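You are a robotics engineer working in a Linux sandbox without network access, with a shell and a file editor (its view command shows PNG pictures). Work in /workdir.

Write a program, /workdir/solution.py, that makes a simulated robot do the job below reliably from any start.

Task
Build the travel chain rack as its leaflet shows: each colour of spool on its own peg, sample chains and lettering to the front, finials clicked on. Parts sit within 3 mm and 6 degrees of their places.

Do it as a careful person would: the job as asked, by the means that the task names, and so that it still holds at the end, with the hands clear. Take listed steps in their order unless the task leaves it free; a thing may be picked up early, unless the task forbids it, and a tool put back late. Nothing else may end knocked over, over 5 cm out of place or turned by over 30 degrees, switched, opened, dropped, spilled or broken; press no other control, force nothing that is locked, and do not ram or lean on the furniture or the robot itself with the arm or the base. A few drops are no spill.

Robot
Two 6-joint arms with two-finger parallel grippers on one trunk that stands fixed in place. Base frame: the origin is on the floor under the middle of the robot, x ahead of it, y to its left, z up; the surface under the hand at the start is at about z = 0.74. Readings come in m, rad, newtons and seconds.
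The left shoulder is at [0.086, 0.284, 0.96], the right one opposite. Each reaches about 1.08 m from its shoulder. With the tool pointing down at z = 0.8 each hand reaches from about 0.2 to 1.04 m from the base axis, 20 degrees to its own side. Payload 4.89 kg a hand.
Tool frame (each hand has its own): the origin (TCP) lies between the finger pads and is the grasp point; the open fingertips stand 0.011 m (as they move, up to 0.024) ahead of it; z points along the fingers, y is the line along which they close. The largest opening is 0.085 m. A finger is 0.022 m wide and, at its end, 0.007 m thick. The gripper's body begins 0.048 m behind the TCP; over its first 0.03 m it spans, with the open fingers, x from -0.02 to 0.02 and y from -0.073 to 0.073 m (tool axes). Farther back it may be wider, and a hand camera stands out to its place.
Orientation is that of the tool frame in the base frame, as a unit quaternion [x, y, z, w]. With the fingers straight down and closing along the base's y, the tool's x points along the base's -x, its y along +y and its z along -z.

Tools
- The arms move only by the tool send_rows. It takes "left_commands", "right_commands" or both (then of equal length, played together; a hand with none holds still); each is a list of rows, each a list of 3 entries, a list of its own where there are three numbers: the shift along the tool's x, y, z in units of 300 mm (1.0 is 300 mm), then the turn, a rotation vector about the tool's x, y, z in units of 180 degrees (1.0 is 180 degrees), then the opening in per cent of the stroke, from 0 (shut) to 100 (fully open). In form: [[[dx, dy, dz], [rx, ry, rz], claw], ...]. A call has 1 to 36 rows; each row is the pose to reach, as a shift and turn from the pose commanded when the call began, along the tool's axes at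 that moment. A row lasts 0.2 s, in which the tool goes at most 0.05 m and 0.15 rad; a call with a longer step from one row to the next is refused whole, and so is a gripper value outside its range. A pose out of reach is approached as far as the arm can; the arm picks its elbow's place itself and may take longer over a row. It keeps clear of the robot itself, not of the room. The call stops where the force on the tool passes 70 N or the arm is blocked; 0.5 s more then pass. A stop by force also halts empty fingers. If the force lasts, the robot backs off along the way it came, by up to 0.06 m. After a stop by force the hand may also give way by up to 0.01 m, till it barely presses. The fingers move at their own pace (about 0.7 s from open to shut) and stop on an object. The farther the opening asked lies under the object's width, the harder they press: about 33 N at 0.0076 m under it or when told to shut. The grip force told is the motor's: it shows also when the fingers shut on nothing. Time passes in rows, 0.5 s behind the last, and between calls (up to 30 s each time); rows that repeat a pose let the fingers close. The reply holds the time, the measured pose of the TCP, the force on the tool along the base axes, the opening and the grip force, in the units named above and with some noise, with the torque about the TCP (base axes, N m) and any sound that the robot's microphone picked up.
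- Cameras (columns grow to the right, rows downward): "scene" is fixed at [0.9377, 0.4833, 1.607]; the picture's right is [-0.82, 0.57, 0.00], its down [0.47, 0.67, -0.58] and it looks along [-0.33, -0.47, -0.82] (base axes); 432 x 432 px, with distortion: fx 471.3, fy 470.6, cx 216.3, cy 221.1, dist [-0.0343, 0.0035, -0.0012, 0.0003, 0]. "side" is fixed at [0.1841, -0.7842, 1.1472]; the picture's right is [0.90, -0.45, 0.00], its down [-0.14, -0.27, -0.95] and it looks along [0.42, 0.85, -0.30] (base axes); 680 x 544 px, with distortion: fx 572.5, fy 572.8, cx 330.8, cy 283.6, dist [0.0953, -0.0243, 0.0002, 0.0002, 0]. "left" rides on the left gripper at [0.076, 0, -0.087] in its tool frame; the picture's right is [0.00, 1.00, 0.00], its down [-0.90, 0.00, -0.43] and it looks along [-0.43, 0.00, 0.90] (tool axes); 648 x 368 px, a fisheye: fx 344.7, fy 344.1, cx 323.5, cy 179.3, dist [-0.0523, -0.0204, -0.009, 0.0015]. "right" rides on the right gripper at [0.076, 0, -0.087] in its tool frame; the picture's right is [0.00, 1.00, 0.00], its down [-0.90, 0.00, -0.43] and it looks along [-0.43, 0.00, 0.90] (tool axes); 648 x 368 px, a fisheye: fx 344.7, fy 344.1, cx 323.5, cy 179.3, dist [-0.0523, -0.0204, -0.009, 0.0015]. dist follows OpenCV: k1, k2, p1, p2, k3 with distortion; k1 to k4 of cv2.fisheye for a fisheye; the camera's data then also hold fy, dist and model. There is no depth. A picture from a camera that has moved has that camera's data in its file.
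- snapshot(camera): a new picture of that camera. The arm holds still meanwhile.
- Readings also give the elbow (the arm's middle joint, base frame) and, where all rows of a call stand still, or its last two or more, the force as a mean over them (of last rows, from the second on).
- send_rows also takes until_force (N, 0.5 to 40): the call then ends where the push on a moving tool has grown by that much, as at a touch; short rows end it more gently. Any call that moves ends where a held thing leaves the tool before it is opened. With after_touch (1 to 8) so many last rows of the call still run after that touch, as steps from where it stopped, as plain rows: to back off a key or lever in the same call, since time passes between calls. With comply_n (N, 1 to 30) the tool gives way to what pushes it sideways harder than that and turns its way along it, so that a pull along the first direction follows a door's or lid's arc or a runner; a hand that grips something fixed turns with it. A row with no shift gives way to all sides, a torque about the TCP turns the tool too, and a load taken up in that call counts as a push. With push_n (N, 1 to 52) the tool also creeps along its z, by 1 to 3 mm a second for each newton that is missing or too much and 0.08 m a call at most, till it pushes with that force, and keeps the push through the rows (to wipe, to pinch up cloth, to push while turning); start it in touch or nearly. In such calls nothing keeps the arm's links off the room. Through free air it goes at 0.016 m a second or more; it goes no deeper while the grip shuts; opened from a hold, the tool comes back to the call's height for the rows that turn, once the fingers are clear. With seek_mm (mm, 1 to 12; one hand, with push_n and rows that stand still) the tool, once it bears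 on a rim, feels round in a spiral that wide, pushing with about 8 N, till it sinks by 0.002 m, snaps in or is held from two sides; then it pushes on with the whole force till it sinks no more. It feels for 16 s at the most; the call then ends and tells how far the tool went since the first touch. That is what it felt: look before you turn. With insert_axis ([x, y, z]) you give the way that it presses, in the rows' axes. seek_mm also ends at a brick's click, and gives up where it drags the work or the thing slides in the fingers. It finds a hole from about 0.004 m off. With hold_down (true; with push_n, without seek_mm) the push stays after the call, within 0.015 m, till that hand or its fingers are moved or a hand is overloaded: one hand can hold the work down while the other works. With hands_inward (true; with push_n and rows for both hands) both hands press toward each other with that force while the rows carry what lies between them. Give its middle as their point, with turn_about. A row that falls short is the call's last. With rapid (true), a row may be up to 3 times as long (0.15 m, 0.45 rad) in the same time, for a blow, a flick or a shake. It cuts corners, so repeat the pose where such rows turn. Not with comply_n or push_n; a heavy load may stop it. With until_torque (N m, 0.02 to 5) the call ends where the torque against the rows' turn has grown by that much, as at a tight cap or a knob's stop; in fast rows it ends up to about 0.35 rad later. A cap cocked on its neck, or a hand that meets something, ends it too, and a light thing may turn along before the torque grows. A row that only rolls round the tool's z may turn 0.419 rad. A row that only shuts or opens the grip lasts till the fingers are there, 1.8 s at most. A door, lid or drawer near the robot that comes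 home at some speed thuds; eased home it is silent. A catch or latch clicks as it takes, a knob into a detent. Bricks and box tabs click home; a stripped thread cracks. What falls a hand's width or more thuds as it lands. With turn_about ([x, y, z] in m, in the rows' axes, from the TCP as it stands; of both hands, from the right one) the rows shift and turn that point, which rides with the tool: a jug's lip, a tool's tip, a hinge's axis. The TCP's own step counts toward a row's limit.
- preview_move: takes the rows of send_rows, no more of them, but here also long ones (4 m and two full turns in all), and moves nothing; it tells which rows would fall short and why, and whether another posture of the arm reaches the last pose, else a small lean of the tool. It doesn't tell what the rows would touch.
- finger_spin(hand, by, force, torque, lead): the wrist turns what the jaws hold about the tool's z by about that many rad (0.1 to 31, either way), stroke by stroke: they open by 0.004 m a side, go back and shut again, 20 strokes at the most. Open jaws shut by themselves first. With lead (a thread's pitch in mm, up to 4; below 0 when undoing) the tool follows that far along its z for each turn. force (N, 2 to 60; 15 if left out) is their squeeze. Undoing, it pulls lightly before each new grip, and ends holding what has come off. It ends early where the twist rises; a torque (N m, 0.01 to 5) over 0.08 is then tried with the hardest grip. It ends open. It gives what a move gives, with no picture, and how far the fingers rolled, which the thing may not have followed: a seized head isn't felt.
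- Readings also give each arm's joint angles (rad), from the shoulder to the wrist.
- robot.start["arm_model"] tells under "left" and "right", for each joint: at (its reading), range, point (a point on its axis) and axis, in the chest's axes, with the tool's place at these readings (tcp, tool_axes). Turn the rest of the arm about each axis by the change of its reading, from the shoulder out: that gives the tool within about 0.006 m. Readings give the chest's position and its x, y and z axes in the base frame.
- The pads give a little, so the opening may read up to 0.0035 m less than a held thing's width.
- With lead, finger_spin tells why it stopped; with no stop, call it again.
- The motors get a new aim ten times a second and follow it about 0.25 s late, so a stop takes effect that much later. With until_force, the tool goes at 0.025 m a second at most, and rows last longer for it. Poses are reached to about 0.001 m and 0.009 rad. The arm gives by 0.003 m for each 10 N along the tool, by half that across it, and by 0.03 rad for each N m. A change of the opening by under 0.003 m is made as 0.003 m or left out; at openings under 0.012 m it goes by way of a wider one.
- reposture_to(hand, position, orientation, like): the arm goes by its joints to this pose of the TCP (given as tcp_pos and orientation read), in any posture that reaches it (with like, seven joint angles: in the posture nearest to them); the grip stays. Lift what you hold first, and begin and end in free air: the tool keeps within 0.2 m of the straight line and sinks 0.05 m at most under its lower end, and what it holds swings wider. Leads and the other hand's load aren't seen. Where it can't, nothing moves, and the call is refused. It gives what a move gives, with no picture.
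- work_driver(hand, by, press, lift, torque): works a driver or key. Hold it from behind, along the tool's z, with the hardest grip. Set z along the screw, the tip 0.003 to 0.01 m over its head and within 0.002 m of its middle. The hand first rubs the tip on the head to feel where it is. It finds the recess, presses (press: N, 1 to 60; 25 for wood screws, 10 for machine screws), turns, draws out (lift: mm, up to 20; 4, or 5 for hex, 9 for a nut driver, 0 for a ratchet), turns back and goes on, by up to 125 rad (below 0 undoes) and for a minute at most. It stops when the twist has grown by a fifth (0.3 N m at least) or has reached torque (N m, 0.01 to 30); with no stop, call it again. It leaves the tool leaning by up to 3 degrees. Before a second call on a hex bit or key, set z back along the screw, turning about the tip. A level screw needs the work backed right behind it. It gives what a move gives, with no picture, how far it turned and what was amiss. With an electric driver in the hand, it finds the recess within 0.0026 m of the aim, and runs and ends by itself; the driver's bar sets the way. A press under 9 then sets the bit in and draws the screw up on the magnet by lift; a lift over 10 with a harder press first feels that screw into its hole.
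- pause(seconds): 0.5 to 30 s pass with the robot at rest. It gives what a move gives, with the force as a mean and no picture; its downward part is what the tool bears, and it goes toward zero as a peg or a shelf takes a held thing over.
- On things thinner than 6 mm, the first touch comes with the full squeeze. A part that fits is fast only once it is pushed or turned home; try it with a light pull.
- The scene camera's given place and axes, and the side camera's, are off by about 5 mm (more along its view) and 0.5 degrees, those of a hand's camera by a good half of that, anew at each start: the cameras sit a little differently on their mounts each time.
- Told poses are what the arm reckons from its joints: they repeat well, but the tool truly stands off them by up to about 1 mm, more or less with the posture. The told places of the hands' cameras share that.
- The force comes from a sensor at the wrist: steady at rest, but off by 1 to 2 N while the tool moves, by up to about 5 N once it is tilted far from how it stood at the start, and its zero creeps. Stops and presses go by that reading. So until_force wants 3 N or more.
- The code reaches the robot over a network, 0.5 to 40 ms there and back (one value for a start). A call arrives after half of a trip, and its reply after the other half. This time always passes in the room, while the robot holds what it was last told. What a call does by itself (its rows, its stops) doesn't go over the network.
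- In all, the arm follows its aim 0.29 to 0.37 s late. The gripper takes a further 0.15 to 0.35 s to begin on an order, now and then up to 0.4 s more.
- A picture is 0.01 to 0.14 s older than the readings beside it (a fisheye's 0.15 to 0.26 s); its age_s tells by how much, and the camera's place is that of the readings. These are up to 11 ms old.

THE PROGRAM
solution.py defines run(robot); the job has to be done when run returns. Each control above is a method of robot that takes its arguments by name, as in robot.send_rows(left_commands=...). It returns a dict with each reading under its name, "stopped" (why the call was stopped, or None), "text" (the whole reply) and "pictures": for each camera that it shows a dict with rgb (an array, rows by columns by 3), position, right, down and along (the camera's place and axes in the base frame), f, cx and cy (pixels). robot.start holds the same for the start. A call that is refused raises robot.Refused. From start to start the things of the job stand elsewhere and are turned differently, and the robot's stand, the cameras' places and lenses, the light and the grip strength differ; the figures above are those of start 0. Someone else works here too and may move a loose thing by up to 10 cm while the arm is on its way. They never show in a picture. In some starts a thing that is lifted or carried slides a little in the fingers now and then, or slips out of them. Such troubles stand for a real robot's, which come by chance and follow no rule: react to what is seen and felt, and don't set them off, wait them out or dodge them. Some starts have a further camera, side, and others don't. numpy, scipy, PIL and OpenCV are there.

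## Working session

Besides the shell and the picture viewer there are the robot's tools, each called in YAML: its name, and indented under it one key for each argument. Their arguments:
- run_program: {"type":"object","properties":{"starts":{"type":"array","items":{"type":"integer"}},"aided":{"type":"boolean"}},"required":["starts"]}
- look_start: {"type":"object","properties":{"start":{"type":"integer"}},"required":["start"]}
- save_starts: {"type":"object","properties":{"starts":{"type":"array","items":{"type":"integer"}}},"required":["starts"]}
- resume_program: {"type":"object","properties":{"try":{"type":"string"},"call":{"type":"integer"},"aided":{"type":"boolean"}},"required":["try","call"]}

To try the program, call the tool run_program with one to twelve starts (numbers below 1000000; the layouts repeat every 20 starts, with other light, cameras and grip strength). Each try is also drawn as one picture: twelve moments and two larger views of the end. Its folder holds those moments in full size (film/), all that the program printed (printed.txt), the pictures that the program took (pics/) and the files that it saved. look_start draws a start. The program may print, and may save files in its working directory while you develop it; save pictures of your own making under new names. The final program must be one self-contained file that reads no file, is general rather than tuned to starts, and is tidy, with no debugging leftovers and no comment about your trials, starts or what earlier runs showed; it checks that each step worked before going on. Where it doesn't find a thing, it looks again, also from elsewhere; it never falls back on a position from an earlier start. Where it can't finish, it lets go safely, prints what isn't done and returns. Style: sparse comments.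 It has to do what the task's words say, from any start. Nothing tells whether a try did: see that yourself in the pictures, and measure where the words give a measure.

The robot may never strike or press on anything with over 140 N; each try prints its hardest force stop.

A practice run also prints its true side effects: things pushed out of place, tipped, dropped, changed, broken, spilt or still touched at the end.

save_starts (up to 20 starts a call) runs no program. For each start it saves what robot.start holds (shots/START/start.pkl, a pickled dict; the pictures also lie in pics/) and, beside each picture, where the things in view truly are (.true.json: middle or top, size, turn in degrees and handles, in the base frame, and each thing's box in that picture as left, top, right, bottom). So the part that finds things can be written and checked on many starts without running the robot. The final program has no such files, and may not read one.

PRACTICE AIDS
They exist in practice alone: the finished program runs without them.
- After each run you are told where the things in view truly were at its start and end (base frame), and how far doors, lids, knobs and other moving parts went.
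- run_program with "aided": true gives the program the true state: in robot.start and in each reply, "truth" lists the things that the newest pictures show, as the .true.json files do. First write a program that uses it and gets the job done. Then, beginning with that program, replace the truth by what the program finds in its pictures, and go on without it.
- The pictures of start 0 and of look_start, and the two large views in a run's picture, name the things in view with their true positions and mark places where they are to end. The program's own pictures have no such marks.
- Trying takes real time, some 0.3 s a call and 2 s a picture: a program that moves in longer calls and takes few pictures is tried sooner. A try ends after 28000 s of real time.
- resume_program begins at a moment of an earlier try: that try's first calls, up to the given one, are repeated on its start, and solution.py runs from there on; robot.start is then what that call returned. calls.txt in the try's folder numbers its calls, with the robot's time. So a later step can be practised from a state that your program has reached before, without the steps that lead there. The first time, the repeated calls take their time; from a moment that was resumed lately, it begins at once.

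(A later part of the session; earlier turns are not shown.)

```bash
cd /workdir && cat src/d_hunt.py src/a_geom.py src/b_parts.py
```

```text
class Hunt:
    """Looks for a part that may lie any way, on or against other things."""
    CELL, BLURS = 4.0, (9, 6, 4, 2.5, 1.5)

    def __init__(self, part, views, known, clutter):
        self.part, self.views, self.known, self.clutter = part, views, known, clutter
        self.random = np.random.default_rng(0)
        self.body = part.solid.core
        if part.colour:
            self.body = np.concatenate([ring(12) * 11.5 + (0, 0, z) for z in (2, 41)])
        self.maps = [self.mapped(view) for view in views]

    def mapped(self, view):
        """At each blur: where the view shows the part's colour, and the edges beside it."""
        like = likeness(view.hue, self.part.colour or self.part.kind) * (1 - likeness(view.hue, 'table'))
        alike = [other for other in self.known if likeness(np.float32(look_of(other)), self.part.colour or self.part.kind) > 0.2]
        like *= 0.35 + 0.65 * view.beside(alike)
        edges = edges_of(view.hue, like, 0.04) * view.clear
        stack = np.dstack([like * view.clear + 0.3 * (1 - view.clear), edges.real, edges.imag])
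        return [cv2.GaussianBlur(stack, (0, 0), blur) * np.float32([1, 0.5 + blur / 2, 0.5 + blur / 2]) for blur in self.BLURS]

    def seeds(self, spot, count):
        """Poses that put the part where all views show its colour."""
        low = np.r_[spot[:2] - 240, TABLE - self.CELL / 2]
        axes = [np.arange(a, a + span, self.CELL) for a, span in zip(low, (480, 480, 260))]
        points = grid(*axes).reshape(len(axes[0]), -1, 3)
        mass = np.mean([np.log(0.05 + np.abs(view.sample(view.project(points), maps[-2][..., 0])))
                        for view, maps in zip(self.views, self.maps)], 0)
        mass, points = np.exp(mass.ravel()), points.reshape(-1, 3)
        for other in [*self.known, self.clutter]:
            near = ((points > other.bounds[0]) & (points < other.bounds[1])).all(1)
            mass[near] *= other.distance(points[near]) > 0
        mass *= (points[:, 2] > TABLE) / (1 + (norm((points - spot)[:, :2]) / 400) ** 2)
        starts = points[self.random.choice(len(mass), 3000, p=mass ** 8 / (mass ** 8).sum())]
        mass = ndimage.gaussian_filter(mass.reshape([*map(len, axes)]), 0.7)
        body = self.body - self.part.solid.middle
        turns = Rotation.random(len(starts), self.random).as_matrix()
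        middles = starts - np.einsum('nij,nj->ni', turns, self.random.choice(body, len(starts)))
        scores = np.zeros(len(starts))
        for k, size in enumerate(np.geomspace(16, 2, 60)):
            step = self.random.normal(size=(len(scores), 6)) * size * self.strides()
            tried = turns @ Rotation.from_rotvec(step[:, 3:]).as_matrix(), middles + step[:, :3]
            cells = (body @ tried[0].transpose(0, 2, 1) + tried[1][:, None] - low) / self.CELL
            score = ndimage.map_coordinates(mass, cells.T, order=0).mean(0)
            better = score > scores
            turns[better], middles[better], scores[better] = tried[0][better], tried[1][better], score[better]
            keep = np.argsort(-scores)[:int(0.96 * len(scores))]
            turns, middles, scores = turns[keep], middles[keep], scores[keep]
        poses = []
        for pose in (frame(*found) @ shift(*-self.part.solid.middle) for found in zip(turns, middles)):
            if len(poses) < count and all(self.part.at(other).distance(apply(pose, self.body)).max() > 5 for other in poses):
                poses.append(pose)
        return poses

    def strides(self):
        """Steps along and about the part's axes that move it about equally."""
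        spans = (self.part.solid.high - self.part.solid.low) ** 2
        return 0.5 * np.r_[1, 1, 1, 3 / np.sqrt(spans.sum() - spans)]

    def refined(self, pose):
        """The pose drawn onto the part's colour and edges, from coarse to fine."""
        solid = self.part.solid
        for level, blur in enumerate(self.BLURS):
            sights = []
            for view, maps in zip(self.views, self.maps):
                rows = solid.outline(apply(inv(pose), view.eye))
                rows = rows[::len(rows) // 90 + 1]
                rows = rows[view.shows(apply(pose, rows[:, 0]), self.known)]
                body = self.body[::2][view.shows(apply(pose, self.body[::2]), self.known)]
                if len(rows) and len(body):
                    ends = view.project(apply(pose, [rows[:, 0], rows[:, 0] + rows[:, 1]]))
                    doubled = -(unit(ends[1] - ends[0]) @ (1j, 1)) ** 2
                    weights = np.r_[np.c_[0 * doubled.real, doubled.real, doubled.imag] / len(rows), np.tile((0.5 / len(body), 0, 0), (len(body), 1))]
                    sights.append((view, maps[level], np.r_[rows[:, 0], body] - solid.middle, weights))
            centred, mean, spread = pose @ shift(*solid.middle), np.zeros(6), 1.5 * blur * self.strides()
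            for _ in range(3):
                steps = mean + spread * self.random.normal(size=(100, 6))
                turns = centred[:3, :3] @ Rotation.from_rotvec(steps[:, 3:]).as_matrix()
                score = np.zeros(len(steps))
                for view, image, points, weights in sights:
                    pixels = view.project(points @ turns.transpose(0, 2, 1) + apply(centred, steps[:, :3])[:, None])
                    score += (view.sample(pixels, image) * weights).sum((1, 2))
                best = steps[np.argsort(-score)[:10]]
                mean, spread = best.mean(0), (best.std(0) + 0.3 * spread) / 1.2
            pose = centred @ twist(mean) @ shift(*-solid.middle)
        return pose

    def find(self):
        found = []
        for seed in self.seeds(self.part.middle, 16):
            part = self.part.at(self.refined(seed))
            carrier = part.pose @ shift(*part.solid.middle)
            move, share = fit([part], self.views, carrier, np.r_[1, 1, 1, np.degrees(2 * self.strides()[3:])], self.known)
            part.pose = move @ part.pose
            part.merit = merit_of(part, share, self.views, self.known) - 0.05
            if part.bounds[0, 2] > TABLE - 12 and not overlaps(part, self.known):
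                found.append(part)
        return sorted(found, key=lambda part: -part.merit)

"""Builds the travel chain rack. Lengths are in mm, poses are 4 x 4 matrices in the base frame."""
import itertools
from collections import Counter, namedtuple
from contextlib import suppress
from functools import cached_property, lru_cache

import cv2
import numpy as np
from scipy import fft, ndimage
from scipy.optimize import linear_sum_assignment
from scipy.spatial import cKDTree
from scipy.spatial.transform import Rotation

TABLE = 740.0
UP = np.array([0.0, 0.0, 1.0])


class Trouble(Exception):
    pass


# ---------------------------------------------------------------- geometry

def frame(rotation=None, at=(0, 0, 0)):
    pose = np.eye(4)
    if rotation is not None:
        pose[:3, :3] = rotation
    pose[:3, 3] = at
    return pose


def shift(x=0.0, y=0.0, z=0.0):
    return frame(at=(x, y, z))


def turn(axis, degrees):
    return frame(Rotation.from_euler(axis, degrees, degrees=True).as_matrix())


def twist(step):
    return frame(cv2.Rodrigues(np.array(step[3:], float))[0], step[:3])


def untwist(pose):
    return np.r_[pose[:3, 3], Rotation.from_matrix(pose[:3, :3]).as_rotvec()]


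def inv(pose):
    return frame(pose[:3, :3].T, -pose[:3, :3].T @ pose[:3, 3])


def apply(pose, points):
    return np.asarray(points, float) @ pose[:3, :3].T + pose[:3, 3]


def norm(v):
    return np.linalg.norm(v, axis=-1)


def unit(v):
    return v / (norm(v)[..., None] + 1e-12)


def wrap(degrees):
    return (degrees + 180.0) % 360.0 - 180.0


def bearing(v):
    return np.degrees(np.arctan2(v[1], v[0]))


def tilt(pose):
    return np.degrees(np.arccos(np.clip(pose[2, 2], -1, 1)))


def apart(a, b):
    step = untwist(inv(a) @ b)
    return norm(step[:3]), np.degrees(norm(step[3:]))


def grid(*axes):
    return np.stack(np.meshgrid(*axes, indexing='ij'), -1).reshape(-1, len(axes))


def ring(count):
    angle = np.arange(count) * 2 * np.pi / count
    return np.stack([np.cos(angle), np.sin(angle), 0 * angle], -1)


class Solid:
    """Boxes (x0, x1, y0, y1, z0, z1), upright rods (x, y, radius, z0, z1, domed) and bores (x, y, radius, z).

    Blunt boxes have chamfers in place of edges."""

    def __init__(self, boxes=(), rods=(), bores=(), blunt=()):
        self.boxes = np.sort(np.array([*boxes, *blunt], float).reshape(-1, 3, 2), axis=2)
        self.sharp = self.boxes[:len(boxes)]
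        self.rods, self.bores = list(rods), list(bores)
        hulls = [(x - r, x + r, y - r, y + r, z0, z1) for x, y, r, z0, z1, _ in rods]
        self.hulls = np.concatenate([self.boxes, np.reshape(hulls, (-1, 3, 2))])
        self.low, self.high = self.hulls[..., 0].min(0), self.hulls[..., 1].max(0)
        self.middle, self.radius = (self.low + self.high) / 2, norm(self.high - self.low) / 2
        self.corners = grid(*zip(self.low, self.high))

    def distance(self, points):
        """Signed distance of the points from the solid."""
        best = np.full(points.shape[:-1], np.inf)
        for box in self.boxes:
            out = np.maximum(box[:, 0] - points, points - box[:, 1])
            best = np.minimum(best, norm(np.maximum(out, 0)) + np.minimum(out.max(-1), 0))
        for x, y, r, z0, z1, _ in self.rods:
            side = norm(points[..., :2] - (x, y)) - r
            end = np.maximum(z0 - points[..., 2], points[..., 2] - z1)
            outside = np.hypot(np.maximum(side, 0), np.maximum(end, 0))
            best = np.minimum(best, outside + np.minimum(np.maximum(side, end), 0))
        return best

    def hides(self, points, eye, grow=0.0):
        ray = eye - points
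        ray = np.where(np.abs(ray) < 1e-9, 1e-9, ray)

        def crosses(low, high):
            a, b = (low - grow - points) / ray, (high + grow - points) / ray
            return np.maximum(np.minimum(a, b).max(1), 0) < np.minimum(np.maximum(a, b).min(1), 1)

        hidden = np.zeros(len(points), bool)
        if not crosses(self.low, self.high).any():
            return hidden
        for box in self.boxes:
            hidden |= crosses(box[:, 0], box[:, 1])
        for x, y, r, z0, z1, domed in self.rods:
            off, flat = points[:, :2] - (x, y), (ray[:, :2] ** 2).sum(1)
            mid = -(off * ray[:, :2]).sum(1) / flat
            half = np.sqrt(np.maximum(mid ** 2 - ((off ** 2).sum(1) - (r + grow) ** 2) / flat, 0))
            top = z1 + grow if grow > 0 else z1 - r * domed
            a, b = (z0 - grow - points[:, 2]) / ray[:, 2], (top - points[:, 2]) / ray[:, 2]
            enter = np.maximum(np.maximum(mid - half, np.minimum(a, b)), 0)
            hidden |= enter < np.minimum(np.minimum(mid + half, np.maximum(a, b)), 1)
        return hidden

    @cached_property
    def skin(self):
        """Points all over the surface."""
        points = [grid(*[np.linspace(a, b, int((b - a) / 5) + 2) for a, b in box]) for box in self.boxes]
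        for x, y, r, z0, z1, _ in self.rods:
            points += [ring(int(r) + 4) * r + (x, y, z) for z in np.linspace(z0, z1, int((z1 - z0) / 5) + 2)]
            points += [ring(5) * r / 2 + (x, y, z) for z in (z0, z1)]
        points = np.concatenate(points)
        return points[self.distance(points) > -0.01]

    @cached_property
    def core(self):
        """A few points well inside."""
        points = grid(*[np.linspace(a + 2, b - 2, 9) for a, b in zip(self.low, self.high)])
        points = points[self.distance(points) < -1.9]
        return points[::len(points) // 70 + 1]

    def face_width(self, points, along, inward):
        steps = np.arange(0.25, 60, 0.5)
        walk = points[:, None] + steps[:, None] * along
        on = (self.distance(walk + 0.1 * inward) <= 0) & (self.distance(walk - 0.1 * inward) > 0)
        return np.cumprod(on, 1).sum(1)[:, None] * 0.5 * along

    @cached_property
    def edges(self):
        """Rows of point, tangent, way out and the spans of the two faces that meet there."""
        rows, axes = [], np.eye(3)
        for box, k, i, j in itertools.product(self.sharp, range(3), (0, 1), (0, 1)):
            a, b = (k + 1) % 3, (k + 2) % 3
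            count = int((box[k, 1] - box[k, 0]) ** 0.6) + 1
            points = np.zeros((count, 3))
            points[:, k] = np.linspace(*box[k], 2 * count + 3)[2:-1:2]
            points[:, a], points[:, b] = box[a, i], box[b, j]
            u, v = axes[a] * (1 - 2 * i), axes[b] * (1 - 2 * j)
            around = points[:, None] + 0.1 * np.array([u - v, v - u, -u - v])
            points = points[(self.distance(around) > 0).all(1)]
            if len(points):
                rows.append((points, axes[k], -u - v, self.face_width(points, u, v), self.face_width(points, v, u)))
        for x, y, r, z0, z1, domed in self.rods:
            out = ring(int(2 * r) + 6)
            for z, sign in ((z0, -1), (z1, 1))[:2 - domed]:
                if self.distance(np.array([x + r - 0.1, y, z + 0.1 * sign])) > 0:
                    rows.append((out * r + (x, y, z), np.cross(UP, out), out + sign * UP, -out * r, sign * (z0 - z1) * UP))
        for x, y, r, z in self.bores:
            out = ring(14)
            sign = np.sign(z - self.middle[2])
            rows.append((out * r + (x, y, z), np.cross(UP, out), sign * UP, -out * 2 * r, -out * 2 * r))
        return np.concatenate([np.stack(np.broadcast_arrays(*row), 1) for row in rows])

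    def outline(self, eye):
        """The edges and contours that show from the eye, as rows like those of edges."""
        rows = []
        for x, y, r, z0, z1, domed in self.rods:
            top = np.array([x, y, z1 - r * domed])
            flat = (eye - top) * (1, 1, 0)
            if norm(flat) > 2 * r and top[2] - z0 > 6:
                near = r / norm(flat)
                heights = np.linspace(z0 - top[2] + 2, -1, 6)[:, None] * UP
                for sign in (-1, 1):
                    out = unit(flat) * near + sign * np.sqrt(1 - near ** 2) * np.cross(UP, unit(flat))
                    rows.append((top + heights + r * out, UP, out, -out * 2 * r, -out * 2 * r))
            if domed:
                sight, near = unit(eye - top), r / norm(eye - top)
                side = unit(np.cross(sight, UP + 1e-6))
                out = ring(int(2 * r) + 8) @ np.array([side, np.cross(sight, side), sight])
                out = out * np.sqrt(1 - near ** 2) + sight * near
                out = out[out[:, 2] > 0]
                rows.append((top + r * out, unit(np.cross(sight, out)), out, -out * 2 * r, -out * 2 * r))
        rows = np.concatenate([self.edges] + [np.stack(np.broadcast_arrays(*row), 1) for row in rows])
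        return rows[~self.hides(rows[:, 0] + 0.02 * rows[:, 2], eye)]


def plate(half_x, half_y, z0, z1, x0, x1, gaps):
    """Boxes of a plate with slots from x0 to x1 at both its ends; gaps are their spans in y."""
    boxes = [(-x0, x0, -half_y, half_y, z0, z1)]
    for s in (-1, 1):
        boxes.append((s * x1, s * half_x, -half_y, half_y, z0, z1))
        boxes += [(s * x0, s * x1, a, b, z0, z1) for a, b in np.r_[-half_y, np.ravel(gaps), half_y].reshape(-1, 2)]
    return boxes


# ---------------------------------------------------------------- the kit and the hand
# In a part's frame x runs along the rack, y to its back and z up from the part's foot.

PEGS = (-60, -20, 20, 60)
SOLIDS = {
    'base': Solid([(-110, 110, -80, 80, 0, 7)] + plate(110, 80, 7, 21, 84.2, 95.8, [(-62.7, -37.3), (11.3, 60.7)])),
    'cheek': Solid([(-5, 5, y0, y1, 13, top) for y0, y1, top in (
        (-76, -69.2, 53), (-69.2, -53.2, 39), (-53.2, -10.2, 53), (-10.2, -4, 98), (-4, 12.4, 84), (12.4, 56, 98),
        (56, 76, 183))], [(0, 66, 3, 183, 205.6, 1)],
        blunt=[(-5, 5, *span) for span in ((-62, -38, 0, 13), (12, 60, 0, 13), (-39, -23, 53, 66), (27, 43, 98, 111))]),
    'shelf': Solid(plate(110, 17, 0, 10, 84.1, 95.9, [(-8.8, 8.8)]), [(x, 0, 3, 10, 36.3, 1) for x in PEGS]),
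    'bar': Solid([(-110, 110, -7, 7, 14, 52), (-83.5, 83.5, -7, 7, 0, 14),
                  (-110, -96.5, -7, 7, 0, 14), (96.5, 110, -7, 7, 0, 14)]),
    'rail': Solid([(-110, 110, -12, 12, 0, 5), (-110, -45.6, -12, 12, 5, 14), (45.6, 110, -12, 12, 5, 14),
                   (-45.6, 45.6, -12, -3.1, 5, 14), (-45.6, 45.6, 3.1, 12, 5, 14)],
                  bores=[(x, 0, 3.7, z) for x in (-90, 90) for z in (0, 14)]),
    'spool': Solid(rods=[(0, 0, 13.5, 0, 4.5, 0), (0, 0, 12.2, 4.5, 38.5, 0), (0, 0, 13.5, 38.5, 43, 0)],
                   bores=[(0, 0, 3.5, 0), (0, 0, 3.5, 43)]),
    'finial': Solid(rods=[(0, 0, 8, 0, 22, 1)]),
    'sign': Solid([(-45, 45, -2.5, 2.5, 0, 50)]),
    'stand': Solid([(-55, 55, -115, 80, 0, 19)]),
    'easel': Solid([(-210, 210, 0, 150, 0, 4)]),
    'leaflet': Solid([(-210, 210, 0, 3, 0, 297)]),
}
RIDERS = {
    'stand': [('cheek', shift(-30, 0, 6)), ('cheek', shift(30, 0, 6)), ('sign', shift(0, -103.1, 10))],
    'easel': [('leaflet', shift(z=5) @ turn('x', -30))],
}
MOUNT = shift(76.3, 0, -86.8) @ turn('y', -25.5) @ turn('z', 90)


class Part:
    def __init__(self, kind, pose=None, solid=None, colour=None):
        self.kind, self.pose, self.solid, self.colour = kind, pose, solid or SOLIDS[kind], colour
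        self.seat = self.carrier = self.merit = None
        self.lost = False
        self.front_known = kind not in ('base', 'bar', 'sign')

    @property
    def name(self):
        return f'{self.colour} {self.kind}' if self.colour else self.kind

    @property
    def middle(self):
        return apply(self.pose, self.solid.middle)

    @property
    def bounds(self):
        corners = apply(self.pose, self.solid.corners)
        return np.array([corners.min(0), corners.max(0)])

    def at(self, pose):
        return Part(self.kind, pose, self.solid, self.colour)

    def distance(self, points):
        return self.solid.distance(apply(inv(self.pose), points))


def tip_reach(width):
    """How far the fingertips stand ahead of the TCP at this opening."""
    return np.sqrt(57.5 ** 2 - (width / 2 - 5.7) ** 2) - 33.15


class Pads:
    """The silhouette of the finger pads, in the tool's frame."""
    HALF, CORNER = 11.0, 5.2

    def __init__(self, width):
        self.width = width

    def outline(self, eye):
        tip, half, r = tip_reach(self.width), self.HALF, self.CORNER
        x, y, z = np.eye(3)
        rows = []
        for s in (-1, 1):
            face = s * (self.width / 2 + 0.2)
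            corner = np.array([half - r, face, tip - r])
            out = unit(np.cross(eye - corner, y))
            rows += [(np.linspace((-half, face, tip - 32), (-half, face, tip - r), 14), z, -x, 9 * x, 9 * x),
                     (np.linspace((r - half, face, tip), (half - r, face, tip), 10), x, z, -9 * z, -9 * z),
                     (corner + r * out + s * np.linspace(1, 6, 10)[:, None] * y, y, out, -9 * out, -9 * out)]
        return np.concatenate([np.stack(np.broadcast_arrays(*row), 1) for row in rows])


@lru_cache(64)
def fingers(width):
    tip, half = tip_reach(width), width / 2
    boxes = [(-15, 15, -42, 42, -104, -48)]
    for s in (-1, 1):
        boxes += [(-11, 11, s * half, s * (half + 7), tip - 38, tip),
                  (-7, 7, s * half, s * (half + 13), tip - 38, tip - 6),
                  (-14, 14, s * half, s * (half + 16), tip - 44, tip - 37)]
        for a, b in ((0, 0.2), (0.2, 0.45), (0.45, 0.7), (0.7, 1)):
            outer = (half + 32) * (1 - b) + 74 * b
            inner = min(half, half * (1 - b) + 7 * b)
            deep = 15 if a == 0 else 20
            boxes.append((-deep, deep, s * inner, s * outer, tip - 42 - 50 * b - 12 * (b == 1), tip - 42 - 50 * a))
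    return Solid(boxes)


@lru_cache(64)
def hand_points(width):
    """Points all over the fingers, the gripper's body and its camera."""
    boxes = [(-57, -30, -18, 18, -122, -83), (58, 100, -15, 15, -118, -82), (30, 80, -9, 9, -150, -100)]
    points = Solid([*fingers(width).boxes.reshape(-1, 6), *boxes], [(0, 0, 39, -200, -102, 0)]).skin
    cells = np.where(points[:, 2:] > -45, points / 2.5, points / 7).round()
    order = np.argsort(-norm(points[:, :2]) - points[:, 2])
    return points[order][np.unique(cells[order], axis=0, return_index=True)[1]]
```

```bash
cd /workdir && cat src/c_see.py src/e_arm.py
```

```text
# ---------------------------------------------------------------- pictures and model fitting

class View:
    """A picture from a hand's camera; it follows that hand's calibration."""

    def __init__(self, picture, arm):
        self.soft = cv2.GaussianBlur(np.array(picture['rgb'], np.float32), (0, 0), 0.6)
        self.focal = np.array([picture['f'], picture['fy']])
        self.centre = np.array([picture['cx'], picture['cy']])
        self.bend = np.array(picture['dist'], float)
        self.arm, self.width = arm, arm.width
        axes = Rotation.from_matrix(np.array([picture[k] for k in ('right', 'down', 'along')]).T).as_matrix()
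        self.tool = frame(axes @ MOUNT[:3, :3].T, arm.pose[:3, 3])

    @property
    def pose(self):
        return self.tool @ self.arm.mount

    @property
    def eye(self):
        return self.pose[:3, 3]

    @cached_property
    def shades(self):
        """Log red and log blue against green, and log brightness."""
        return np.log(self.soft + 8) @ np.array([[1, 0, 1 / 3], [-1, -1, 1 / 3], [0, 1, 1 / 3]], np.float32)

    @cached_property
    def hue(self):
        """The shades against those of the table."""
        hue = self.shades - self.arm.cast
        table = hue[(norm(hue[..., :2]) < 0.04) & (np.abs(hue[..., 2]) < 0.7), 2]
        return hue - np.float32([0, 0, np.percentile(table, 60) if len(table) > 3000 else 0])

    @cached_property
    def clear(self):
        """Where the picture shows neither its rim nor the fingers."""
        rows, columns = self.soft.shape[:2]
        inside = self.holds(np.dstack(np.meshgrid(np.arange(columns), np.arange(rows))), 6)
        return inside * self.beside([Part('fingers', self.tool, fingers(self.width))])

    def beside(self, parts):
        """Where the picture shows none of the parts."""
        mask = np.ones(self.soft.shape[:2], np.float32)
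        for part in parts:
            for box in part.solid.hulls:
                pixels = self.project(apply(part.pose, grid(*[np.linspace(*span, 4) for span in box])))
                cv2.fillConvexPoly(mask, cv2.convexHull(pixels.astype(np.int32)), 0)
        return cv2.erode(mask, np.ones((5, 5)))

    def project(self, points):
        q, k = apply(inv(self.pose), points), self.bend
        off = norm(q[..., :2]) + 1e-9
        angle = np.arctan2(off, q[..., 2])
        s = np.minimum(angle, 1.1) ** 2
        radius = angle * (1 + s * (k[0] + s * (k[1] + s * (k[2] + s * k[3]))))
        return self.centre + self.focal * q[..., :2] * (radius / off)[..., None]

    def holds(self, pixels, rim=4):
        inside = ((pixels > rim) & (pixels < np.array(self.soft.shape[1::-1]) - 1 - rim)).all(-1)
        return inside & (norm((pixels - self.centre) / self.focal) < 0.92)

    def shows(self, points, others=()):
        seen, eye = self.holds(self.project(points)), self.eye
        for other in [*others, Part('fingers', self.tool, fingers(self.width))]:
            if seen.any():
                back = inv(other.pose)
                seen[seen] = ~other.solid.hides(apply(back, points[seen]), apply(back, eye), 0.8)
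        return seen

    def sample(self, pixels, image):
        flat = pixels.reshape(len(pixels), -1, 2).astype(np.float32)
        values = cv2.remap(image, flat[..., 0], flat[..., 1], cv2.INTER_CUBIC, borderMode=cv2.BORDER_REPLICATE)
        return values.reshape(pixels.shape[:-1] + image.shape[2:])

    def hues(self, points, others):
        points = points[self.shows(points, others)]
        return self.sample(self.project(points), self.hue) if len(points) else np.zeros((0, 3))


class Trace:
    """A part's outline in one view, with the picture's edge strength across it."""
    STEP = 0.5

    def __init__(self, view, part, reach, others=()):
        self.view, pose = view, part.pose
        rows = part.solid.outline(apply(inv(pose), view.eye))
        points, ways = apply(pose, rows[:, 0]), rows[:, 1:] @ pose[:3, :3].T
        pixels = view.project(points)
        slope = (view.project(points[:, None] + 0.01 * np.eye(3)) - pixels[:, None]) / 0.01
        tangent = np.einsum('nk,nkp->np', ways[:, 0], slope)
        normal = unit(tangent)[:, ::-1] * (1, -1)
        pull = np.einsum('nkp,np->nk', slope, normal)
        keep = view.holds(pixels) if part.kind == 'pads' else view.shows(points, others)
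        keep &= norm(tangent) > 0.25 * norm(pull)
        for face, other in ((2, 3), (3, 2)):
            # the two borders of a face seen nearly edge-on blur into one
            wide = np.abs((ways[:, face] * pull).sum(1))
            keep &= (wide > 3) | ((ways[:, other] * (view.eye - points)).sum(1) > 0)
        self.points, self.pull, self.count = points[keep], pull[keep], keep.sum()
        self.pixels, self.normal, self.rows = pixels[keep], normal[keep], rows[keep]  #D
        if not self.count:
            return
        across = np.arange(-reach - 1, reach + 1.1, self.STEP)
        lines = pixels[keep, None] + across[:, None] * normal[keep, None]
        beside = unit(tangent[keep])[:, None, None] * np.array([-1.5, 0, 1.5])[:, None]
        colour = view.sample(lines[:, :, None] + beside, view.soft).mean(2)
        change = colour[:, 2:] - colour[:, :-2]
        grey = change.mean(-1, keepdims=True)
        level = ndimage.uniform_filter1d(colour[:, 1:-1].mean(-1), 41, axis=1, mode='nearest')
        self.strength = norm(grey + 2 * (change - grey)) / np.sqrt(level + 20)
        self.across = across[1:-1]

    def jacobian(self, pose):
        """Pixels across the outline for each small twist of what carries it, in that frame."""
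        pull = self.pull @ pose[:3, :3]
        return np.hstack([pull, np.cross(apply(inv(pose), self.points), pull)])

    def misses(self, spread):
        """How far off the likeliest edge lies at each point, and how clear it is."""
        s = self.strength
        peak = (s[:, 1:-1] >= s[:, :-2]) & (s[:, 1:-1] > s[:, 2:])
        merit = peak * s[:, 1:-1] / (1 + (self.across[1:-1] / spread) ** 2)
        n, k = np.arange(self.count), merit.argmax(1) + 1
        a, b, c = s[n, k - 1], s[n, k], s[n, k + 1]
        miss = self.across[k] + self.STEP * np.clip((c - a) / (2 * (2 * b - a - c) + 1e-9), -1, 1)
        return miss, peak.any(1) * b ** 4 / (b ** 4 + 0.7 ** 4)


def without(parts, *left_out):
    return [part for part in parts if part not in left_out]


def traces(parts, views, reach, others=()):
    found = [Trace(view, part, reach, without(parts, part) + list(others)) for view in views for part in parts]
    return [t for t in found if t.count]


def agreement(found, least=12):
    """The share of the outline that lies on clear edges."""
    hits = [clear * (np.abs(miss) < 1.1) for miss, clear in (t.misses(1.5) for t in found)]
    return sum(h.sum() for h in hits) / max(sum(map(len, hits)), least)


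def sweep(found, carrier, slack):
    """The twist within the slack that puts most of the outline on edges."""
    jacobian = np.concatenate([t.jacobian(carrier) for t in found])
    merit = np.concatenate([t.strength / (t.strength + 2) for t in found])
    keep = slice(None, None, len(merit) // 500 + 1)
    jacobian, merit = jacobian[keep], merit[keep]
    wide = slack * np.percentile(np.abs(jacobian), 80, axis=0)
    counts = (wide / 1.2).astype(int)
    while np.prod(2.0 * counts + 1) > 12000:
        counts[counts.argmax()] -= 1
    steps = grid(*[np.linspace(-s, s, 2 * n + 1) * (n > 0) for s, n in zip(slack, counts)])
    index = np.rint((steps @ jacobian.T - found[0].across[0]) / Trace.STEP).astype(int)
    total = merit[np.arange(len(merit)), np.clip(index, 0, merit.shape[1] - 1)].mean(1)
    return steps[np.argmax(total * (1 - 0.03 * ((steps / slack) ** 2).sum(1)))]


def fit(parts, views, carrier, slack, others=()):
    """The move that puts the parts, as one, onto their edges in the views, and the agreement there.

    The slack is how far they may be off, along (mm) and about (degrees) the carrier's axes."""
    slack = np.r_[slack[:3], np.radians(slack[3:])] + 1e-6
    others = without(others, *parts)
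    step = np.zeros(6)

    def traced(reach):
        here = carrier @ twist(step)
        return here, traces([part.at(here @ inv(carrier) @ part.pose) for part in parts], views, reach, others)

    here, found = traced(3)
    if found:
        views = [view for view in views if any(t.view is view for t in found)]
        reach = max(np.percentile(norm(t.jacobian(here) * slack), 90) for t in found)
        if reach > 2:
            step = sweep(traced(min(int(1.3 * reach) + 2, 45))[1], here, slack)
    for spread in (3, 2, 1.5):
        here, found = traced(4)
        if not found:
            return np.eye(4), 0.0
        jacobian = np.concatenate([t.jacobian(here) for t in found])
        miss, clear = np.concatenate([t.misses(spread) for t in found], axis=1)
        more = np.zeros(6)
        for _ in range(4):
            weight = clear / (1 + ((miss - jacobian @ more) * 2.5 / spread) ** 2)
            stiff = jacobian.T @ (jacobian * weight[:, None]) + np.diag(4 / slack ** 2)
            more = np.linalg.solve(stiff, jacobian.T @ (weight * miss) - 4 * step / slack ** 2)
        step = untwist(twist(step) @ twist(more))
    here, found = traced(3)
    return here @ inv(carrier), agreement(found)


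def pads_of(view):
    return Part('pads', view.tool, Pads(view.width))


def calibrate_roughly(arm, views):
    """Finds the camera's colour cast from the table, and its place on the hand from the finger pads."""
    shades = np.concatenate([view.shades[::4, ::4].reshape(-1, 3) for view in views])
    shades = shades[shades[:, 2] > 4.4]
    count, reds, blues = np.histogram2d(*shades[:, :2].T, 80, [(-0.4, 0.4)] * 2)
    red, blue = np.unravel_index(ndimage.gaussian_filter(count, 1).argmax(), count.shape)
    arm.cast = np.median(shades[norm(shades[:, :2] - (reds[red], blues[blue]) - 0.005) < 0.04], 0)
    for slack in ((9, 9, 14, 0, 0, 0), (2, 2, 4, 0, 0, 1.5)):
        steps = []
        for view in views:
            move, _ = fit([pads_of(view)], [view], frame(view.pose[:3, :3], view.tool[:3, 3]), slack)
            steps.append(untwist(inv(view.tool) @ inv(move) @ view.tool))
        arm.mount = twist(np.median(steps, 0)) @ arm.mount


def calibrate(arm, views, parts):
    """Refines the camera's place on the hand from the pads and from parts seen in many views."""
    parts = [part.at(part.pose) for part in parts]
    loose = np.r_[[3.0] * 3, [0.003] * 3, np.tile([5, 5, 0.01, 1e-5, 1e-5, 0.05], len(parts))]
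    for reach, spread in ((6, 4), (4, 2.5), (3, 1.5), (3, 1.5)):
        stiff, push = np.diag(loose ** -2), np.zeros(len(loose))
        push[:6] = -untwist(inv(MOUNT) @ arm.mount) / loose[:6] ** 2
        found = [(None, Trace(view, pads_of(view), reach)) for view in views]
        for k, part in enumerate(parts):
            if part.kind not in ('easel', 'leaflet'):
                found += [(k, t) for t in traces([part], views, reach, without(parts, part))]
        for k, t in found:
            miss, clear = t.misses(spread)
            weight = clear / (1 + (miss * 2.5 / spread) ** 2) * (100 if k is None else 1)
            jacobian = np.zeros((t.count, len(loose)))
            jacobian[:, :6] = -t.jacobian(t.view.pose)
            if k is not None:
                jacobian[:, 6 + 6 * k:12 + 6 * k] = t.jacobian(shift(*parts[k].middle))
            stiff += jacobian.T @ (jacobian * weight[:, None])
            push += jacobian.T @ (weight * miss)
        step = np.linalg.solve(stiff, push)
        arm.mount = arm.mount @ twist(step[:6])
        for k, part in enumerate(parts):
            carrier = shift(*part.middle)
            part.pose = carrier @ twist(step[6 + 6 * k:12 + 6 * k] * (1, 1, 0, 0, 0, 1)) @ inv(carrier) @ part.pose


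# ---------------------------------------------------------------- arms

def tool_down(at, yaw=0.0, lean=0.0):
    """A tool pose whose camera looks toward yaw; lean swings the fingers that way."""
    return shift(*at) @ turn('z', yaw) @ turn('y', 180 - lean)


class Arm:
    LINKS, WRIST, SIDESTEP, LENGTH = (425.0, 392.0), 100.0, 134.0, 242.0
    REACH, GIRTH, STROKE = 803.0, 58.0, 85.3

    def __init__(self, robot, side):
        self.robot, self.side = robot, side
        self.outward = 1 if side == 'left' else -1
        self.mount, self.cast, self.sounds = MOUNT, None, []
        self.root = 1000 * (np.array(robot.start['chest position']) + (0.06, 0.42 * self.outward, 0))
        self.read(robot.start)
        self.opening, self.commanded = self.width, self.pose

    def read(self, reply):
        def told(name):
            return np.array(reply[f'{self.side}_{name}'], float)
        self.pose = frame(Rotation.from_quat(told('orientation')).as_matrix(), 1000 * told('tcp_pos'))
        self.width = round(1000 * float(told('gripper_width')), 1)
        self.force = told('mean force' if f'{self.side}_mean force' in reply else 'wrist_force')
        self.reply = reply
        if reply.get('heard'):
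            self.sounds.append(str(reply['heard']))

    def plane(self, wrist):
        """The way out along the arm and the way across it."""
        flat = (wrist - self.root)[:2]
        angle = np.arctan2(flat[1], flat[0]) + self.outward * np.arcsin(min(1, self.SIDESTEP / norm(flat)))
        return np.array([np.cos(angle), np.sin(angle), 0]), np.array([-np.sin(angle), np.cos(angle), 0])

    def stance(self, tool):
        """Wrist centre, finger direction and roll: straight lines in these stay within the joints' ranges."""
        z = tool[:3, 2]
        wrist = tool[:3, 3] - self.LENGTH * z
        ahead = unit(np.cross(z, self.plane(wrist)[1]))
        return np.r_[wrist, z, np.arctan2(-tool[:3, 0] @ np.cross(z, ahead), -tool[:3, 0] @ ahead)]

    def tool_at(self, stance):
        z = unit(stance[3:6])
        ahead = unit(np.cross(z, self.plane(stance[:3])[1]))
        x = -np.cos(stance[6]) * ahead - np.sin(stance[6]) * np.cross(z, ahead)
        return frame(np.array([x, np.cross(z, x), z]).T, stance[:3] + self.LENGTH * z)

    def joints(self, tool):
        """The wrist centre, the joint before it, the forearm's end and the elbow."""
        stance = self.stance(tool)
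        across = self.plane(stance[:3])[1]
        knuckle = stance[:3] - self.WRIST * unit(np.cross(stance[3:6], across))
        span = knuckle + self.outward * self.SIDESTEP * across - self.root
        along = (self.LINKS[0] ** 2 - self.LINKS[1] ** 2 + span @ span) / (2 * norm(span))
        rise = np.sqrt(max(self.LINKS[0] ** 2 - along ** 2, 0))
        return stance[:3], knuckle, self.root + span, self.root + along * unit(span) + rise * np.cross(unit(span), across)

    def stretch(self, tool):
        return norm(self.joints(tool)[2] - self.root)

    def drawn_in(self, tool):
        """The pose, brought toward the shoulder as far as the arm's reach asks."""
        for _ in range(6):
            excess = self.stretch(tool) - self.REACH
            if excess > 0:
                tool = shift(*(-excess * unit((self.stance(tool)[:3] - self.root) * (1, 1, 0)))) @ tool
        return tool

    def spine(self, tool):
        """Points along the middle of the wrist and the forearm."""
        joints = self.joints(tool)
        return np.concatenate([np.linspace(a, b, 8) for a, b in zip(joints, joints[1:])])

    def between(self, a, b, step=45.0, swing=8.0):
        start, end = self.stance(a), self.stance(b)
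        count = 1
        while True:
            poses = [self.tool_at(start + (end - start) * k / count) for k in range(count + 1)]
            excess = np.max([np.divide(apart(p, q), (step, swing)) for p, q in zip(poses, poses[1:])])
            if excess <= 1:
                return poses[1:]
            count = int(np.ceil(count * excess))

    def send(self, poses, **options):
        """Plays the poses as rows; tells whether all of them ran."""
        claw = float(np.clip(self.opening / self.STROKE * 100, 0, 100))
        for first in range(0, len(poses), 36):
            batch = poses[first:first + 36]
            steps = [untwist(inv(self.commanded) @ pose) for pose in batch]
            rows = [[(s[:3] / 300).tolist(), (s[3:] / np.pi).tolist(), claw] for s in steps]
            self.read(self.robot.send_rows(**{f'{self.side}_commands': rows}, **options))
            log_move(self, batch, options)  #D
            # the commanded pose is not told: it is reckoned, and drawn toward the measured one
            if self.reply['stopped'] or max(np.divide(apart(batch[-1], self.pose), (8, 3))) > 1:
                self.commanded = self.pose
                return False
            self.commanded = batch[-1] @ twist(0.3 * untwist(inv(batch[-1]) @ self.pose))
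        return True

    def go(self, *stops, step=45.0, rest=0, **options):
        stops = [self.pose, *stops]
        poses = [pose for a, b in zip(stops, stops[1:]) for pose in self.between(a, b, step)]
        return self.send(poses + stops[-1:] * rest, **options)

    def grip(self, opening):
        self.opening = opening
        self.send([self.commanded])

    def look(self):
        """A picture; the arm has to have been at rest for a moment, since pictures come late."""
        reply = self.robot.snapshot(camera=self.side)
        log_view(self, reply)  #D
        return View(reply['pictures'][self.side], self)
```

```bash
cd /workdir && cat src/f_plan.py src/y_debug.py
```

```text
# ---------------------------------------------------------------- planning

# kind: width, the part's axis that the fingers close along, places for the pads 11 mm behind their tips
SITES = {
    'cheek': (10, 0, grid([0], (-45, -35, -25, -15, -5, 10, 25, 40), (42, 65, 75, 88))),
    'shelf': (34, 1, grid(range(-60, 61, 20), [0], (12.8, 15.3, 17))),
    'rail': (24, 1, grid(range(-60, 61, 20), [0], (13.3, 15.8, 17.5))),
    'bar': (14, 1, grid((-40, 0, 40), [0], (42, 48, 51, 54))),
    'spool': (27, 1, grid([0], [0], (28, 35, 41))),
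    'finial': (16, 1, grid([0], [0], (14, 16.3, 17.8))),
    'sign': (5, 1, grid((-25, -15, 0, 15, 25), [0], (38, 45))),
}
LEANS = (0, -10, 10, -20, 20, -30, 30, -45, 45)
EASE = 6.0
Grasp = namedtuple('Grasp', 'cost tool width')
# a hand at a part's pose: how wide it opens there, and from how high it lets go
Hold = namedtuple('Hold', 'cost arm grasp pose opening drop')


def twins(kind):
    """Turns that leave a part as it was."""
    angles = range(0, 360, 15) if kind in ROUND else (0, 180) if kind in ('shelf', 'rail') else (0,)
    return [turn('z', angle) for angle in angles]


def backed(tool, distance):
    """The tool drawn upward, in the plane of its pads."""
    return shift(*distance * unit(UP - tool[2, 1] * tool[:3, 1])) @ tool


def rated(kind, tool, width, cost):
    """The grasp in a list, if both pads bear on the part and nothing else of the hand touches it."""
    solid, tip = SOLIDS[kind], tip_reach(width)
    pad = grid(np.linspace(-10, 10, 11), [width / 2 - 1.5], tip - np.arange(0.5, 24))
    touch = (solid.distance(apply(tool, [pad, pad * (1, -1, 1)])) < 0).all(0).mean() * (2 if kind in ROUND else 1)
    if touch < 0.12 or solid.distance(apply(tool, hand_points(width + 12))).min() < 5:
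        return []
    lever = apply(inv(tool), solid.core.mean(0))[0]
    return [Grasp(cost + 0.8 * max(0, 1 - touch) + 30 * max(0, 0.25 - touch) + (lever / 55) ** 2, tool, width)]


@lru_cache(None)
def grasps(kind):
    """Poses of the tool in the frame of an upright part, the soundest first."""
    width, axis, sites = SITES[kind]
    found = []
    for site, flip, lean in itertools.product(sites, (0,) if kind in ROUND else (0, 180), LEANS):
        tool = tool_down(site, flip + 90 * (axis == 0), lean) @ shift(z=11 - tip_reach(width))
        cost = abs(lean) / 20
        if kind in ROUND and abs(lean) == 45:
            # the fingertips keep within the part's girth, so that it can also be taken lying
            tool = shift(np.sign(lean) * (width / 2 - 16.3)) @ tool
        if SOLIDS[kind].high[0] > 100:
            # with one end under the camera, a slide along the part shows
            cost += (1.5 if kind == 'bar' else 0.3) * max(0, 1 - site @ tool[:3, 0] / 30)
        found += rated(kind, tool, width, cost)
    return sorted(found, key=lambda grasp: grasp.cost)


@lru_cache(None)
def odd_grasps(kind):
    """Grasps from all sides, for a part that has fallen over."""
    found = []
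    sides = Rotation.create_group('O').as_matrix().round()
    if kind in ROUND:
        sides = sides[np.unique(sides[:, 2], axis=0, return_index=True)[1]]
    for axes, x in itertools.product(sides, np.arange(-12, 13) * (3.5 if kind in ROUND else 12.5)):
        skin = SOLIDS[kind].skin @ axes
        strip = skin[np.abs(skin[:, 0] - x) < 11.9]
        if len(strip) and np.ptp(strip[:, 1]) < 60:
            low, high = strip.min(0), strip.max(0)
            width = round(high[1] - low[1])
            for lean in (0, -20, 20, -45, 45):
                depth = min(high[2] - 0.8 - 11 * abs(np.sin(np.radians(lean))), low[2] + 20)
                tip = frame(axes) @ shift(x, (low[1] + high[1]) / 2, depth) @ turn('y', lean)
                found += rated(kind, tip @ shift(z=-tip_reach(width)), width, abs(lean) / 20)
    return sorted(found, key=lambda grasp: grasp.cost)


def clearance(points, parts, enough):
    least, low, high = enough, points.min(0), points.max(0)
    for part in parts:
        a, b = part.bounds + ((-max(least, 0),), (max(least, 0),))
        if (a < high).all() and (b > low).all():
            near = points[((points > a) & (points < b)).all(1)]
            if len(near):
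                least = min(least, part.distance(near).min())
    return least


def room(arm, tool, points, parts, enough):
    """How far the arm, and the points that ride on its tool, stay from the parts."""
    return min(clearance(apply(tool, points), parts, enough),
               clearance(arm.spine(tool), parts, enough + arm.GIRTH) - arm.GIRTH)


def strain(arm, tool):
    """The cost of a posture."""
    if tool[2, 2] > -0.55:
        return np.inf
    roll, stretch = abs(np.degrees(arm.stance(tool)[6])), arm.stretch(shift(z=45) @ tool)
    if max(stretch, arm.stretch(tool)) > arm.REACH or stretch < 260 or roll > 168:
        return np.inf
    return max(0, stretch - 760) / 80 + 0.3 * (roll / 168) ** 2


class Planner:
    """Finds holds and routes among the parts and the clutter; the first arm is preferred."""

    def __init__(self, arms, parts, clutter):
        self.arms, self.parts, self.clutter = arms, parts, clutter

    def crowding(self, arm, tool, opening):
        """The cost of how near the hand comes to things, at the pose and on its way up."""
        points = hand_points(opening)
        if apply(tool, points)[:, 2].min() < TABLE + 0.3 or arm.spine(tool)[:, 2].min() < TABLE + arm.GIRTH + 8:
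            return np.inf
        least = 10.0
        for lift in (0, 20, 45):
            least = room(arm, backed(tool, lift), points, self.parts, least)
            if least < 0.3:
                return np.inf
        return 1.5 * (1 - least / 10) ** 3 + 4 * (1 - room(arm, tool, points, [self.clutter], 25) / 25) ** 2

    def hold(self, arm, grasp, poses, limit, eases=(22, 14, 8), drops=(0,)):
        """The cheapest hold under the limit at one of the part's poses, if there is one."""
        best = None
        options = [(strain(arm, pose @ grasp.tool), pose) for pose in poses]
        for cost, pose in sorted(options, key=lambda option: option[0]):
            for (k, ease), drop in itertools.product(enumerate(eases), drops):
                total = cost + 0.1 * k + 0.06 * drop
                if total < limit:
                    total += self.crowding(arm, shift(z=drop) @ pose @ grasp.tool, grasp.width + ease)
                    if total < limit:
                        best, limit = Hold(total, arm, grasp, pose, grasp.width + ease, drop), total
        return best

    def placing(self, arm, grasp, part, goals, limit):
        return self.hold(arm, grasp, goals, limit, (EASE,), range(0, 16, 3) if part.kind == 'bar' else (0,))

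    def transfer(self, part, goals, choice=grasps, limit=9.0):
        """The holds that take the part to one of the goals in one go."""
        best, starts = None, [part.pose]
        if part.kind == 'spool':
            starts.append(part.pose @ shift(z=43) @ turn('x', 180))
        if part.kind in ROUND:
            starts = [start @ twin for start in starts for twin in twins(part.kind)]
        for grasp, (k, arm) in itertools.product(choice(part.kind), enumerate(self.arms)):
            spare = limit - grasp.cost - 0.25 * k
            if spare > 0 and sum(min(strain(arm, p @ grasp.tool) for p in poses) for poses in (starts, goals)) < spare:
                taking = self.hold(arm, grasp, starts, spare)
                placing = taking and self.placing(arm, grasp, part, goals, spare - taking.cost)
                if placing:
                    best, limit = [taking, placing], limit - spare + taking.cost + placing.cost - 0.03
        return best

    def rescue(self, part, goals):
        """The holds that take the part out of a tight place and lay it down, any way up, at one of the goals."""
        spins = twins(part.kind)[::6] if part.kind in ROUND else [np.eye(4)]
        return self.transfer(part, [goal @ rest @ spin for goal in goals for rest in rests(part.kind) for spin in spins],
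                             odd_grasps, 16.0)

    def handover(self, part, goals):
        """The holds that take the part to one of the goals by way of both hands."""
        pairs = []
        for giver, taker in (self.arms, self.arms[::-1]) if part.kind not in ROUND else ():
            takings = [self.hold(giver, grasp, [part.pose], 9) for grasp in odd_grasps(part.kind)]
            placings = [self.placing(taker, grasp, part, goals, 9) for grasp in grasps(part.kind) if any(takings)]
            pairs += itertools.product(filter(None, takings), filter(None, placings))
        for taking, placing in sorted(pairs, key=plan_cost):
            meeting = self.meeting(taking, placing)
            if meeting is not None:
                return [taking, placing._replace(pose=meeting, opening=placing.grasp.width + 22), placing]
        return None

    @staticmethod
    def meeting(taking, placing):
        """A pose of the part in the air at which both hands can hold it, each from its own side."""
        a, b = taking.grasp.tool, placing.grasp.tool
        if not -0.35 < a[:3, 2] @ b[:3, 2] < 0.45:
            return None
        giver = cKDTree(apply(a, hand_points(taking.grasp.width + 14)))
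        if min(giver.query(apply(b @ shift(z=z), hand_points(placing.grasp.width + 22)), distance_upper_bound=20)[0].min()
               for z in (0, -30)) < 10:
            return None
        up, left = -unit(a[:3, 2] + b[:3, 2]), unit(b[:3, 2] - a[:3, 2]) * taking.arm.outward
        between = frame(np.array([np.cross(left, up), left, up]).T, (a + b)[:3, 3] / 2)
        for yaw in (0, -25, 25):
            pose = shift(480, 0, 1120) @ turn('z', yaw) @ inv(between)
            if strain(taking.arm, pose @ a) + strain(placing.arm, pose @ b) < np.inf:
                return pose
        return None

    def pressing(self, finial):
        """The hold with which the shut fingers press on a finial's dome."""
        poses, holds = [finial.pose @ twin for twin in twins('finial')], []
        for (k, arm), lean in itertools.product(enumerate(self.arms), LEANS[:7]):
            grasp = Grasp(k + abs(lean) / 8, tool_down((0, 0, 14), 0, lean) @ shift(z=-8 - tip_reach(0)), 0)
            holds.append(self.hold(arm, grasp, poses, 20, (0,)))
        if not any(holds):
            raise Trouble('there is no way to press the finial')
        return min(filter(None, holds), key=lambda hold: hold.cost + hold.grasp.cost)

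    def clearings(self, part):
        """Upright poses on free pieces of the table that both arms reach."""
        def cost(pose):
            free = clearance(apply(pose, part.solid.core), [*self.parts, self.clutter], 70)
            return norm(pose[:2, 3] - (520, 0)) / 25 - free

        yaws = (0,) if part.kind in ROUND else (0, 45, 90, 135)
        poses = [shift(x, y, TABLE) @ turn('z', yaw) for x, y, yaw in grid(range(400, 701, 40), range(-480, 361, 40), yaws)]
        flips = twins(part.kind if part.kind in ROUND else 'rail')
        return [pose @ flip for pose in sorted(poses, key=cost)[:3] for flip in flips]

    def lift_needed(self, tool, points, margin):
        arm = self.arms[0]
        for lift in range(0, 450, 10):
            if room(arm, arm.drawn_in(shift(z=lift) @ tool), points, [*self.parts, self.clutter], margin) >= margin:
                return lift
        raise Trouble('there is no way past the things on the table')

    def route(self, goal, points):
        """Poses that lead straight up, over whatever is in the way, and straight down to the goal."""
        arm = self.arms[0]
        stops = [arm.pose] + arm.between(arm.pose, goal, 35, 7.5)
        heights = []
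        for k, stop in enumerate(stops):
            floor = max(0, TABLE + 25 - apply(stop, points)[:, 2].min())
            margin = min(30, 14 + 8 * min(k, len(stops) - 1 - k))
            heights.append(stop[2, 3] + floor + self.lift_needed(shift(z=floor) @ stop, points, margin))
        heights = ndimage.maximum_filter1d(heights, 3)
        heights = np.minimum(np.maximum.accumulate(heights), np.maximum.accumulate(heights[::-1])[::-1])
        raised = [shift(z=height - stop[2, 3]) @ stop for height, stop in zip(heights, stops)]
        path = arm.between(stops[0], raised[0], 35) + raised[1:] + arm.between(raised[-1], goal, 35)
        return [arm.drawn_in(pose) for pose in path]


def plan_cost(holds):
    return sum(hold.cost + hold.grasp.cost / 2 for hold in holds)


DBG = []
DEG = np.array([1, 1, 1, 57.3, 57.3, 57.3])
LOG = dict(text=[], views=[], calls=0, clock=0)
def fmt(a):
    if isinstance(a, np.ndarray): return '[' + ' '.join(f'{x:.1f}' if abs(x) >= 1 else f'{x:.2f}' for x in a.ravel()) + ']'
    if isinstance(a, (float, np.floating)): return f'{a:.2f}'
    return str(a)
def log(*a):
    LOG['text'].append(f"{LOG['clock']:.0f}s v{len(LOG['views'])-1} " + ' '.join(map(fmt, a)))
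def log_move(arm, batch, options):
    r = arm.reply; LOG['calls'] += 1; LOG['clock'] = r.get('clock', 0)
    extra = {k: str(v).replace('the force on the tool changed by as much as was asked; the commanded pose now lies on the row\'s line, as far along as the tool got', 'touch')[:150] for k, v in r.items() if not k.startswith(('left', 'right', 'chest', 'stopped in')) and k not in ('text', 'pictures', 'clock', 'truth', 'taken') and v}
    log('   move', LOG['calls'], arm.side[0], len(batch), arm.pose[:3, 3], 'err', (arm.pose - batch[-1])[:3, 3], 'F', arm.force, 'w', arm.width, options or '', extra or '')
def log_view(arm, reply):
    LOG['calls'] += 1
    pic = dict(reply['pictures'][arm.side]); pic['rgb'] = cv2.imencode('.png', np.asarray(pic['rgb']))[1]
    truth = reply.get('truth')
    LOG['views'].append(dict(tag='', pic=pic, pose=arm.pose, width=arm.width, side=arm.side, cal=(arm.mount, 0, arm.cast), truth=truth, call=LOG['calls']))
def log_parts(parts):
    if LOG['views']: LOG['views'][-1]['parts'] = [(p.kind, p.pose, p.colour, p.seat) for p in parts if p.kind in SOLIDS]
def log_stock(parts):
    log('stock', ' '.join(f'{p.kind[:3]} {p.merit:.2f}' for p in parts if p.merit)); log_parts(parts)
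def describe(holds):
    out = [f'cost {plan_cost(holds):.2f}']
    for h in holds:
        t = h.pose @ h.grasp.tool
        if h is not holds[-1]: out.append(h.arm.side + ' ' + fmt(apply(h.grasp.tool, (0, 0, tip_reach(h.grasp.width) - 11))))
        out.append(f"(c{h.cost:.1f} lean {180-tilt(t):.0f} open {h.opening:.0f} drop {h.drop} roll {np.degrees(h.arm.stance(t)[6]):.0f} str {h.arm.stretch(t):.0f})")
    return ' '.join(out)
def test_survey(robot):
    job = Job(robot); job.survey(); log_parts(job.parts)
def test_drops(robot):
    seed = int(np.asarray(robot.start['pictures']['left']['rgb']).sum()) % 100003
    rng = np.random.default_rng(seed)
    odds = dict(cheek=0.2, shelf=0.25, spool=0.25, bar=0.35, rail=0.5, finial=0.5, sign=0.7)
    odds.update(ODDS)
    take, travel, pending, done = Job.take, Job.travel, [], set()
    def take2(self, part, hold):
        take(self, part, hold)
        if part not in done and rng.random() < odds[part.kind]: pending.append(1)
        done.add(part)
    def travel2(self, goal):
        if pending and self.load:
            pending.clear(); arm = self.arm
            stops = [arm.pose] + self.planner().route(goal, self.body())
            poses = [p for a, b in zip(stops, stops[1:]) for p in arm.between(a, b)]
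            k = min(int(rng.integers(0, 8)), max(len(poses) - 4, 0)); poses = poses[:k + 3]
            rows = [[(s[:3] / 300).tolist(), (s[3:] / np.pi).tolist(), 0 if i < k else (self.held_width + 6) / .853] for i, s in enumerate(untwist(inv(arm.commanded) @ p) for p in poses)]
            start = arm.pose
            arm.read(robot.send_rows(**{f'{arm.side}_commands': rows})); arm.commanded = arm.pose if arm.reply['stopped'] else poses[-1]
            log_move(arm, poses, {}); log('== DROP', self.load.name, k, (arm.pose - start)[:3, 3])
            arm.grip(0)
            part, self.load = self.load, None
            if arm.width > 2: arm.grip(80); arm.grip(0)
            back = (start - arm.pose)[:3, 3]
            part.pose, part.lost = shift(*unit(back) * min(70, norm(back))) @ arm.pose @ self.in_hand, True
            raise Trouble(f'DROP {part.name}')
        travel(self, goal)
    Job.take, Job.travel = take2, travel2
    _run(robot)
ODDS = {}
TEST = None
_run = run
def run(robot):
    import pickle, time
    t0 = time.time()
    try:
        (TEST or _run)(robot)
    finally:
        log('real', time.time() - t0, 'cpu', time.process_time())
        open('log.txt', 'w').write('\n'.join(LOG['text']) + '\n')
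        pickle.dump(LOG['views'], open('log.pkl', 'wb'))
```

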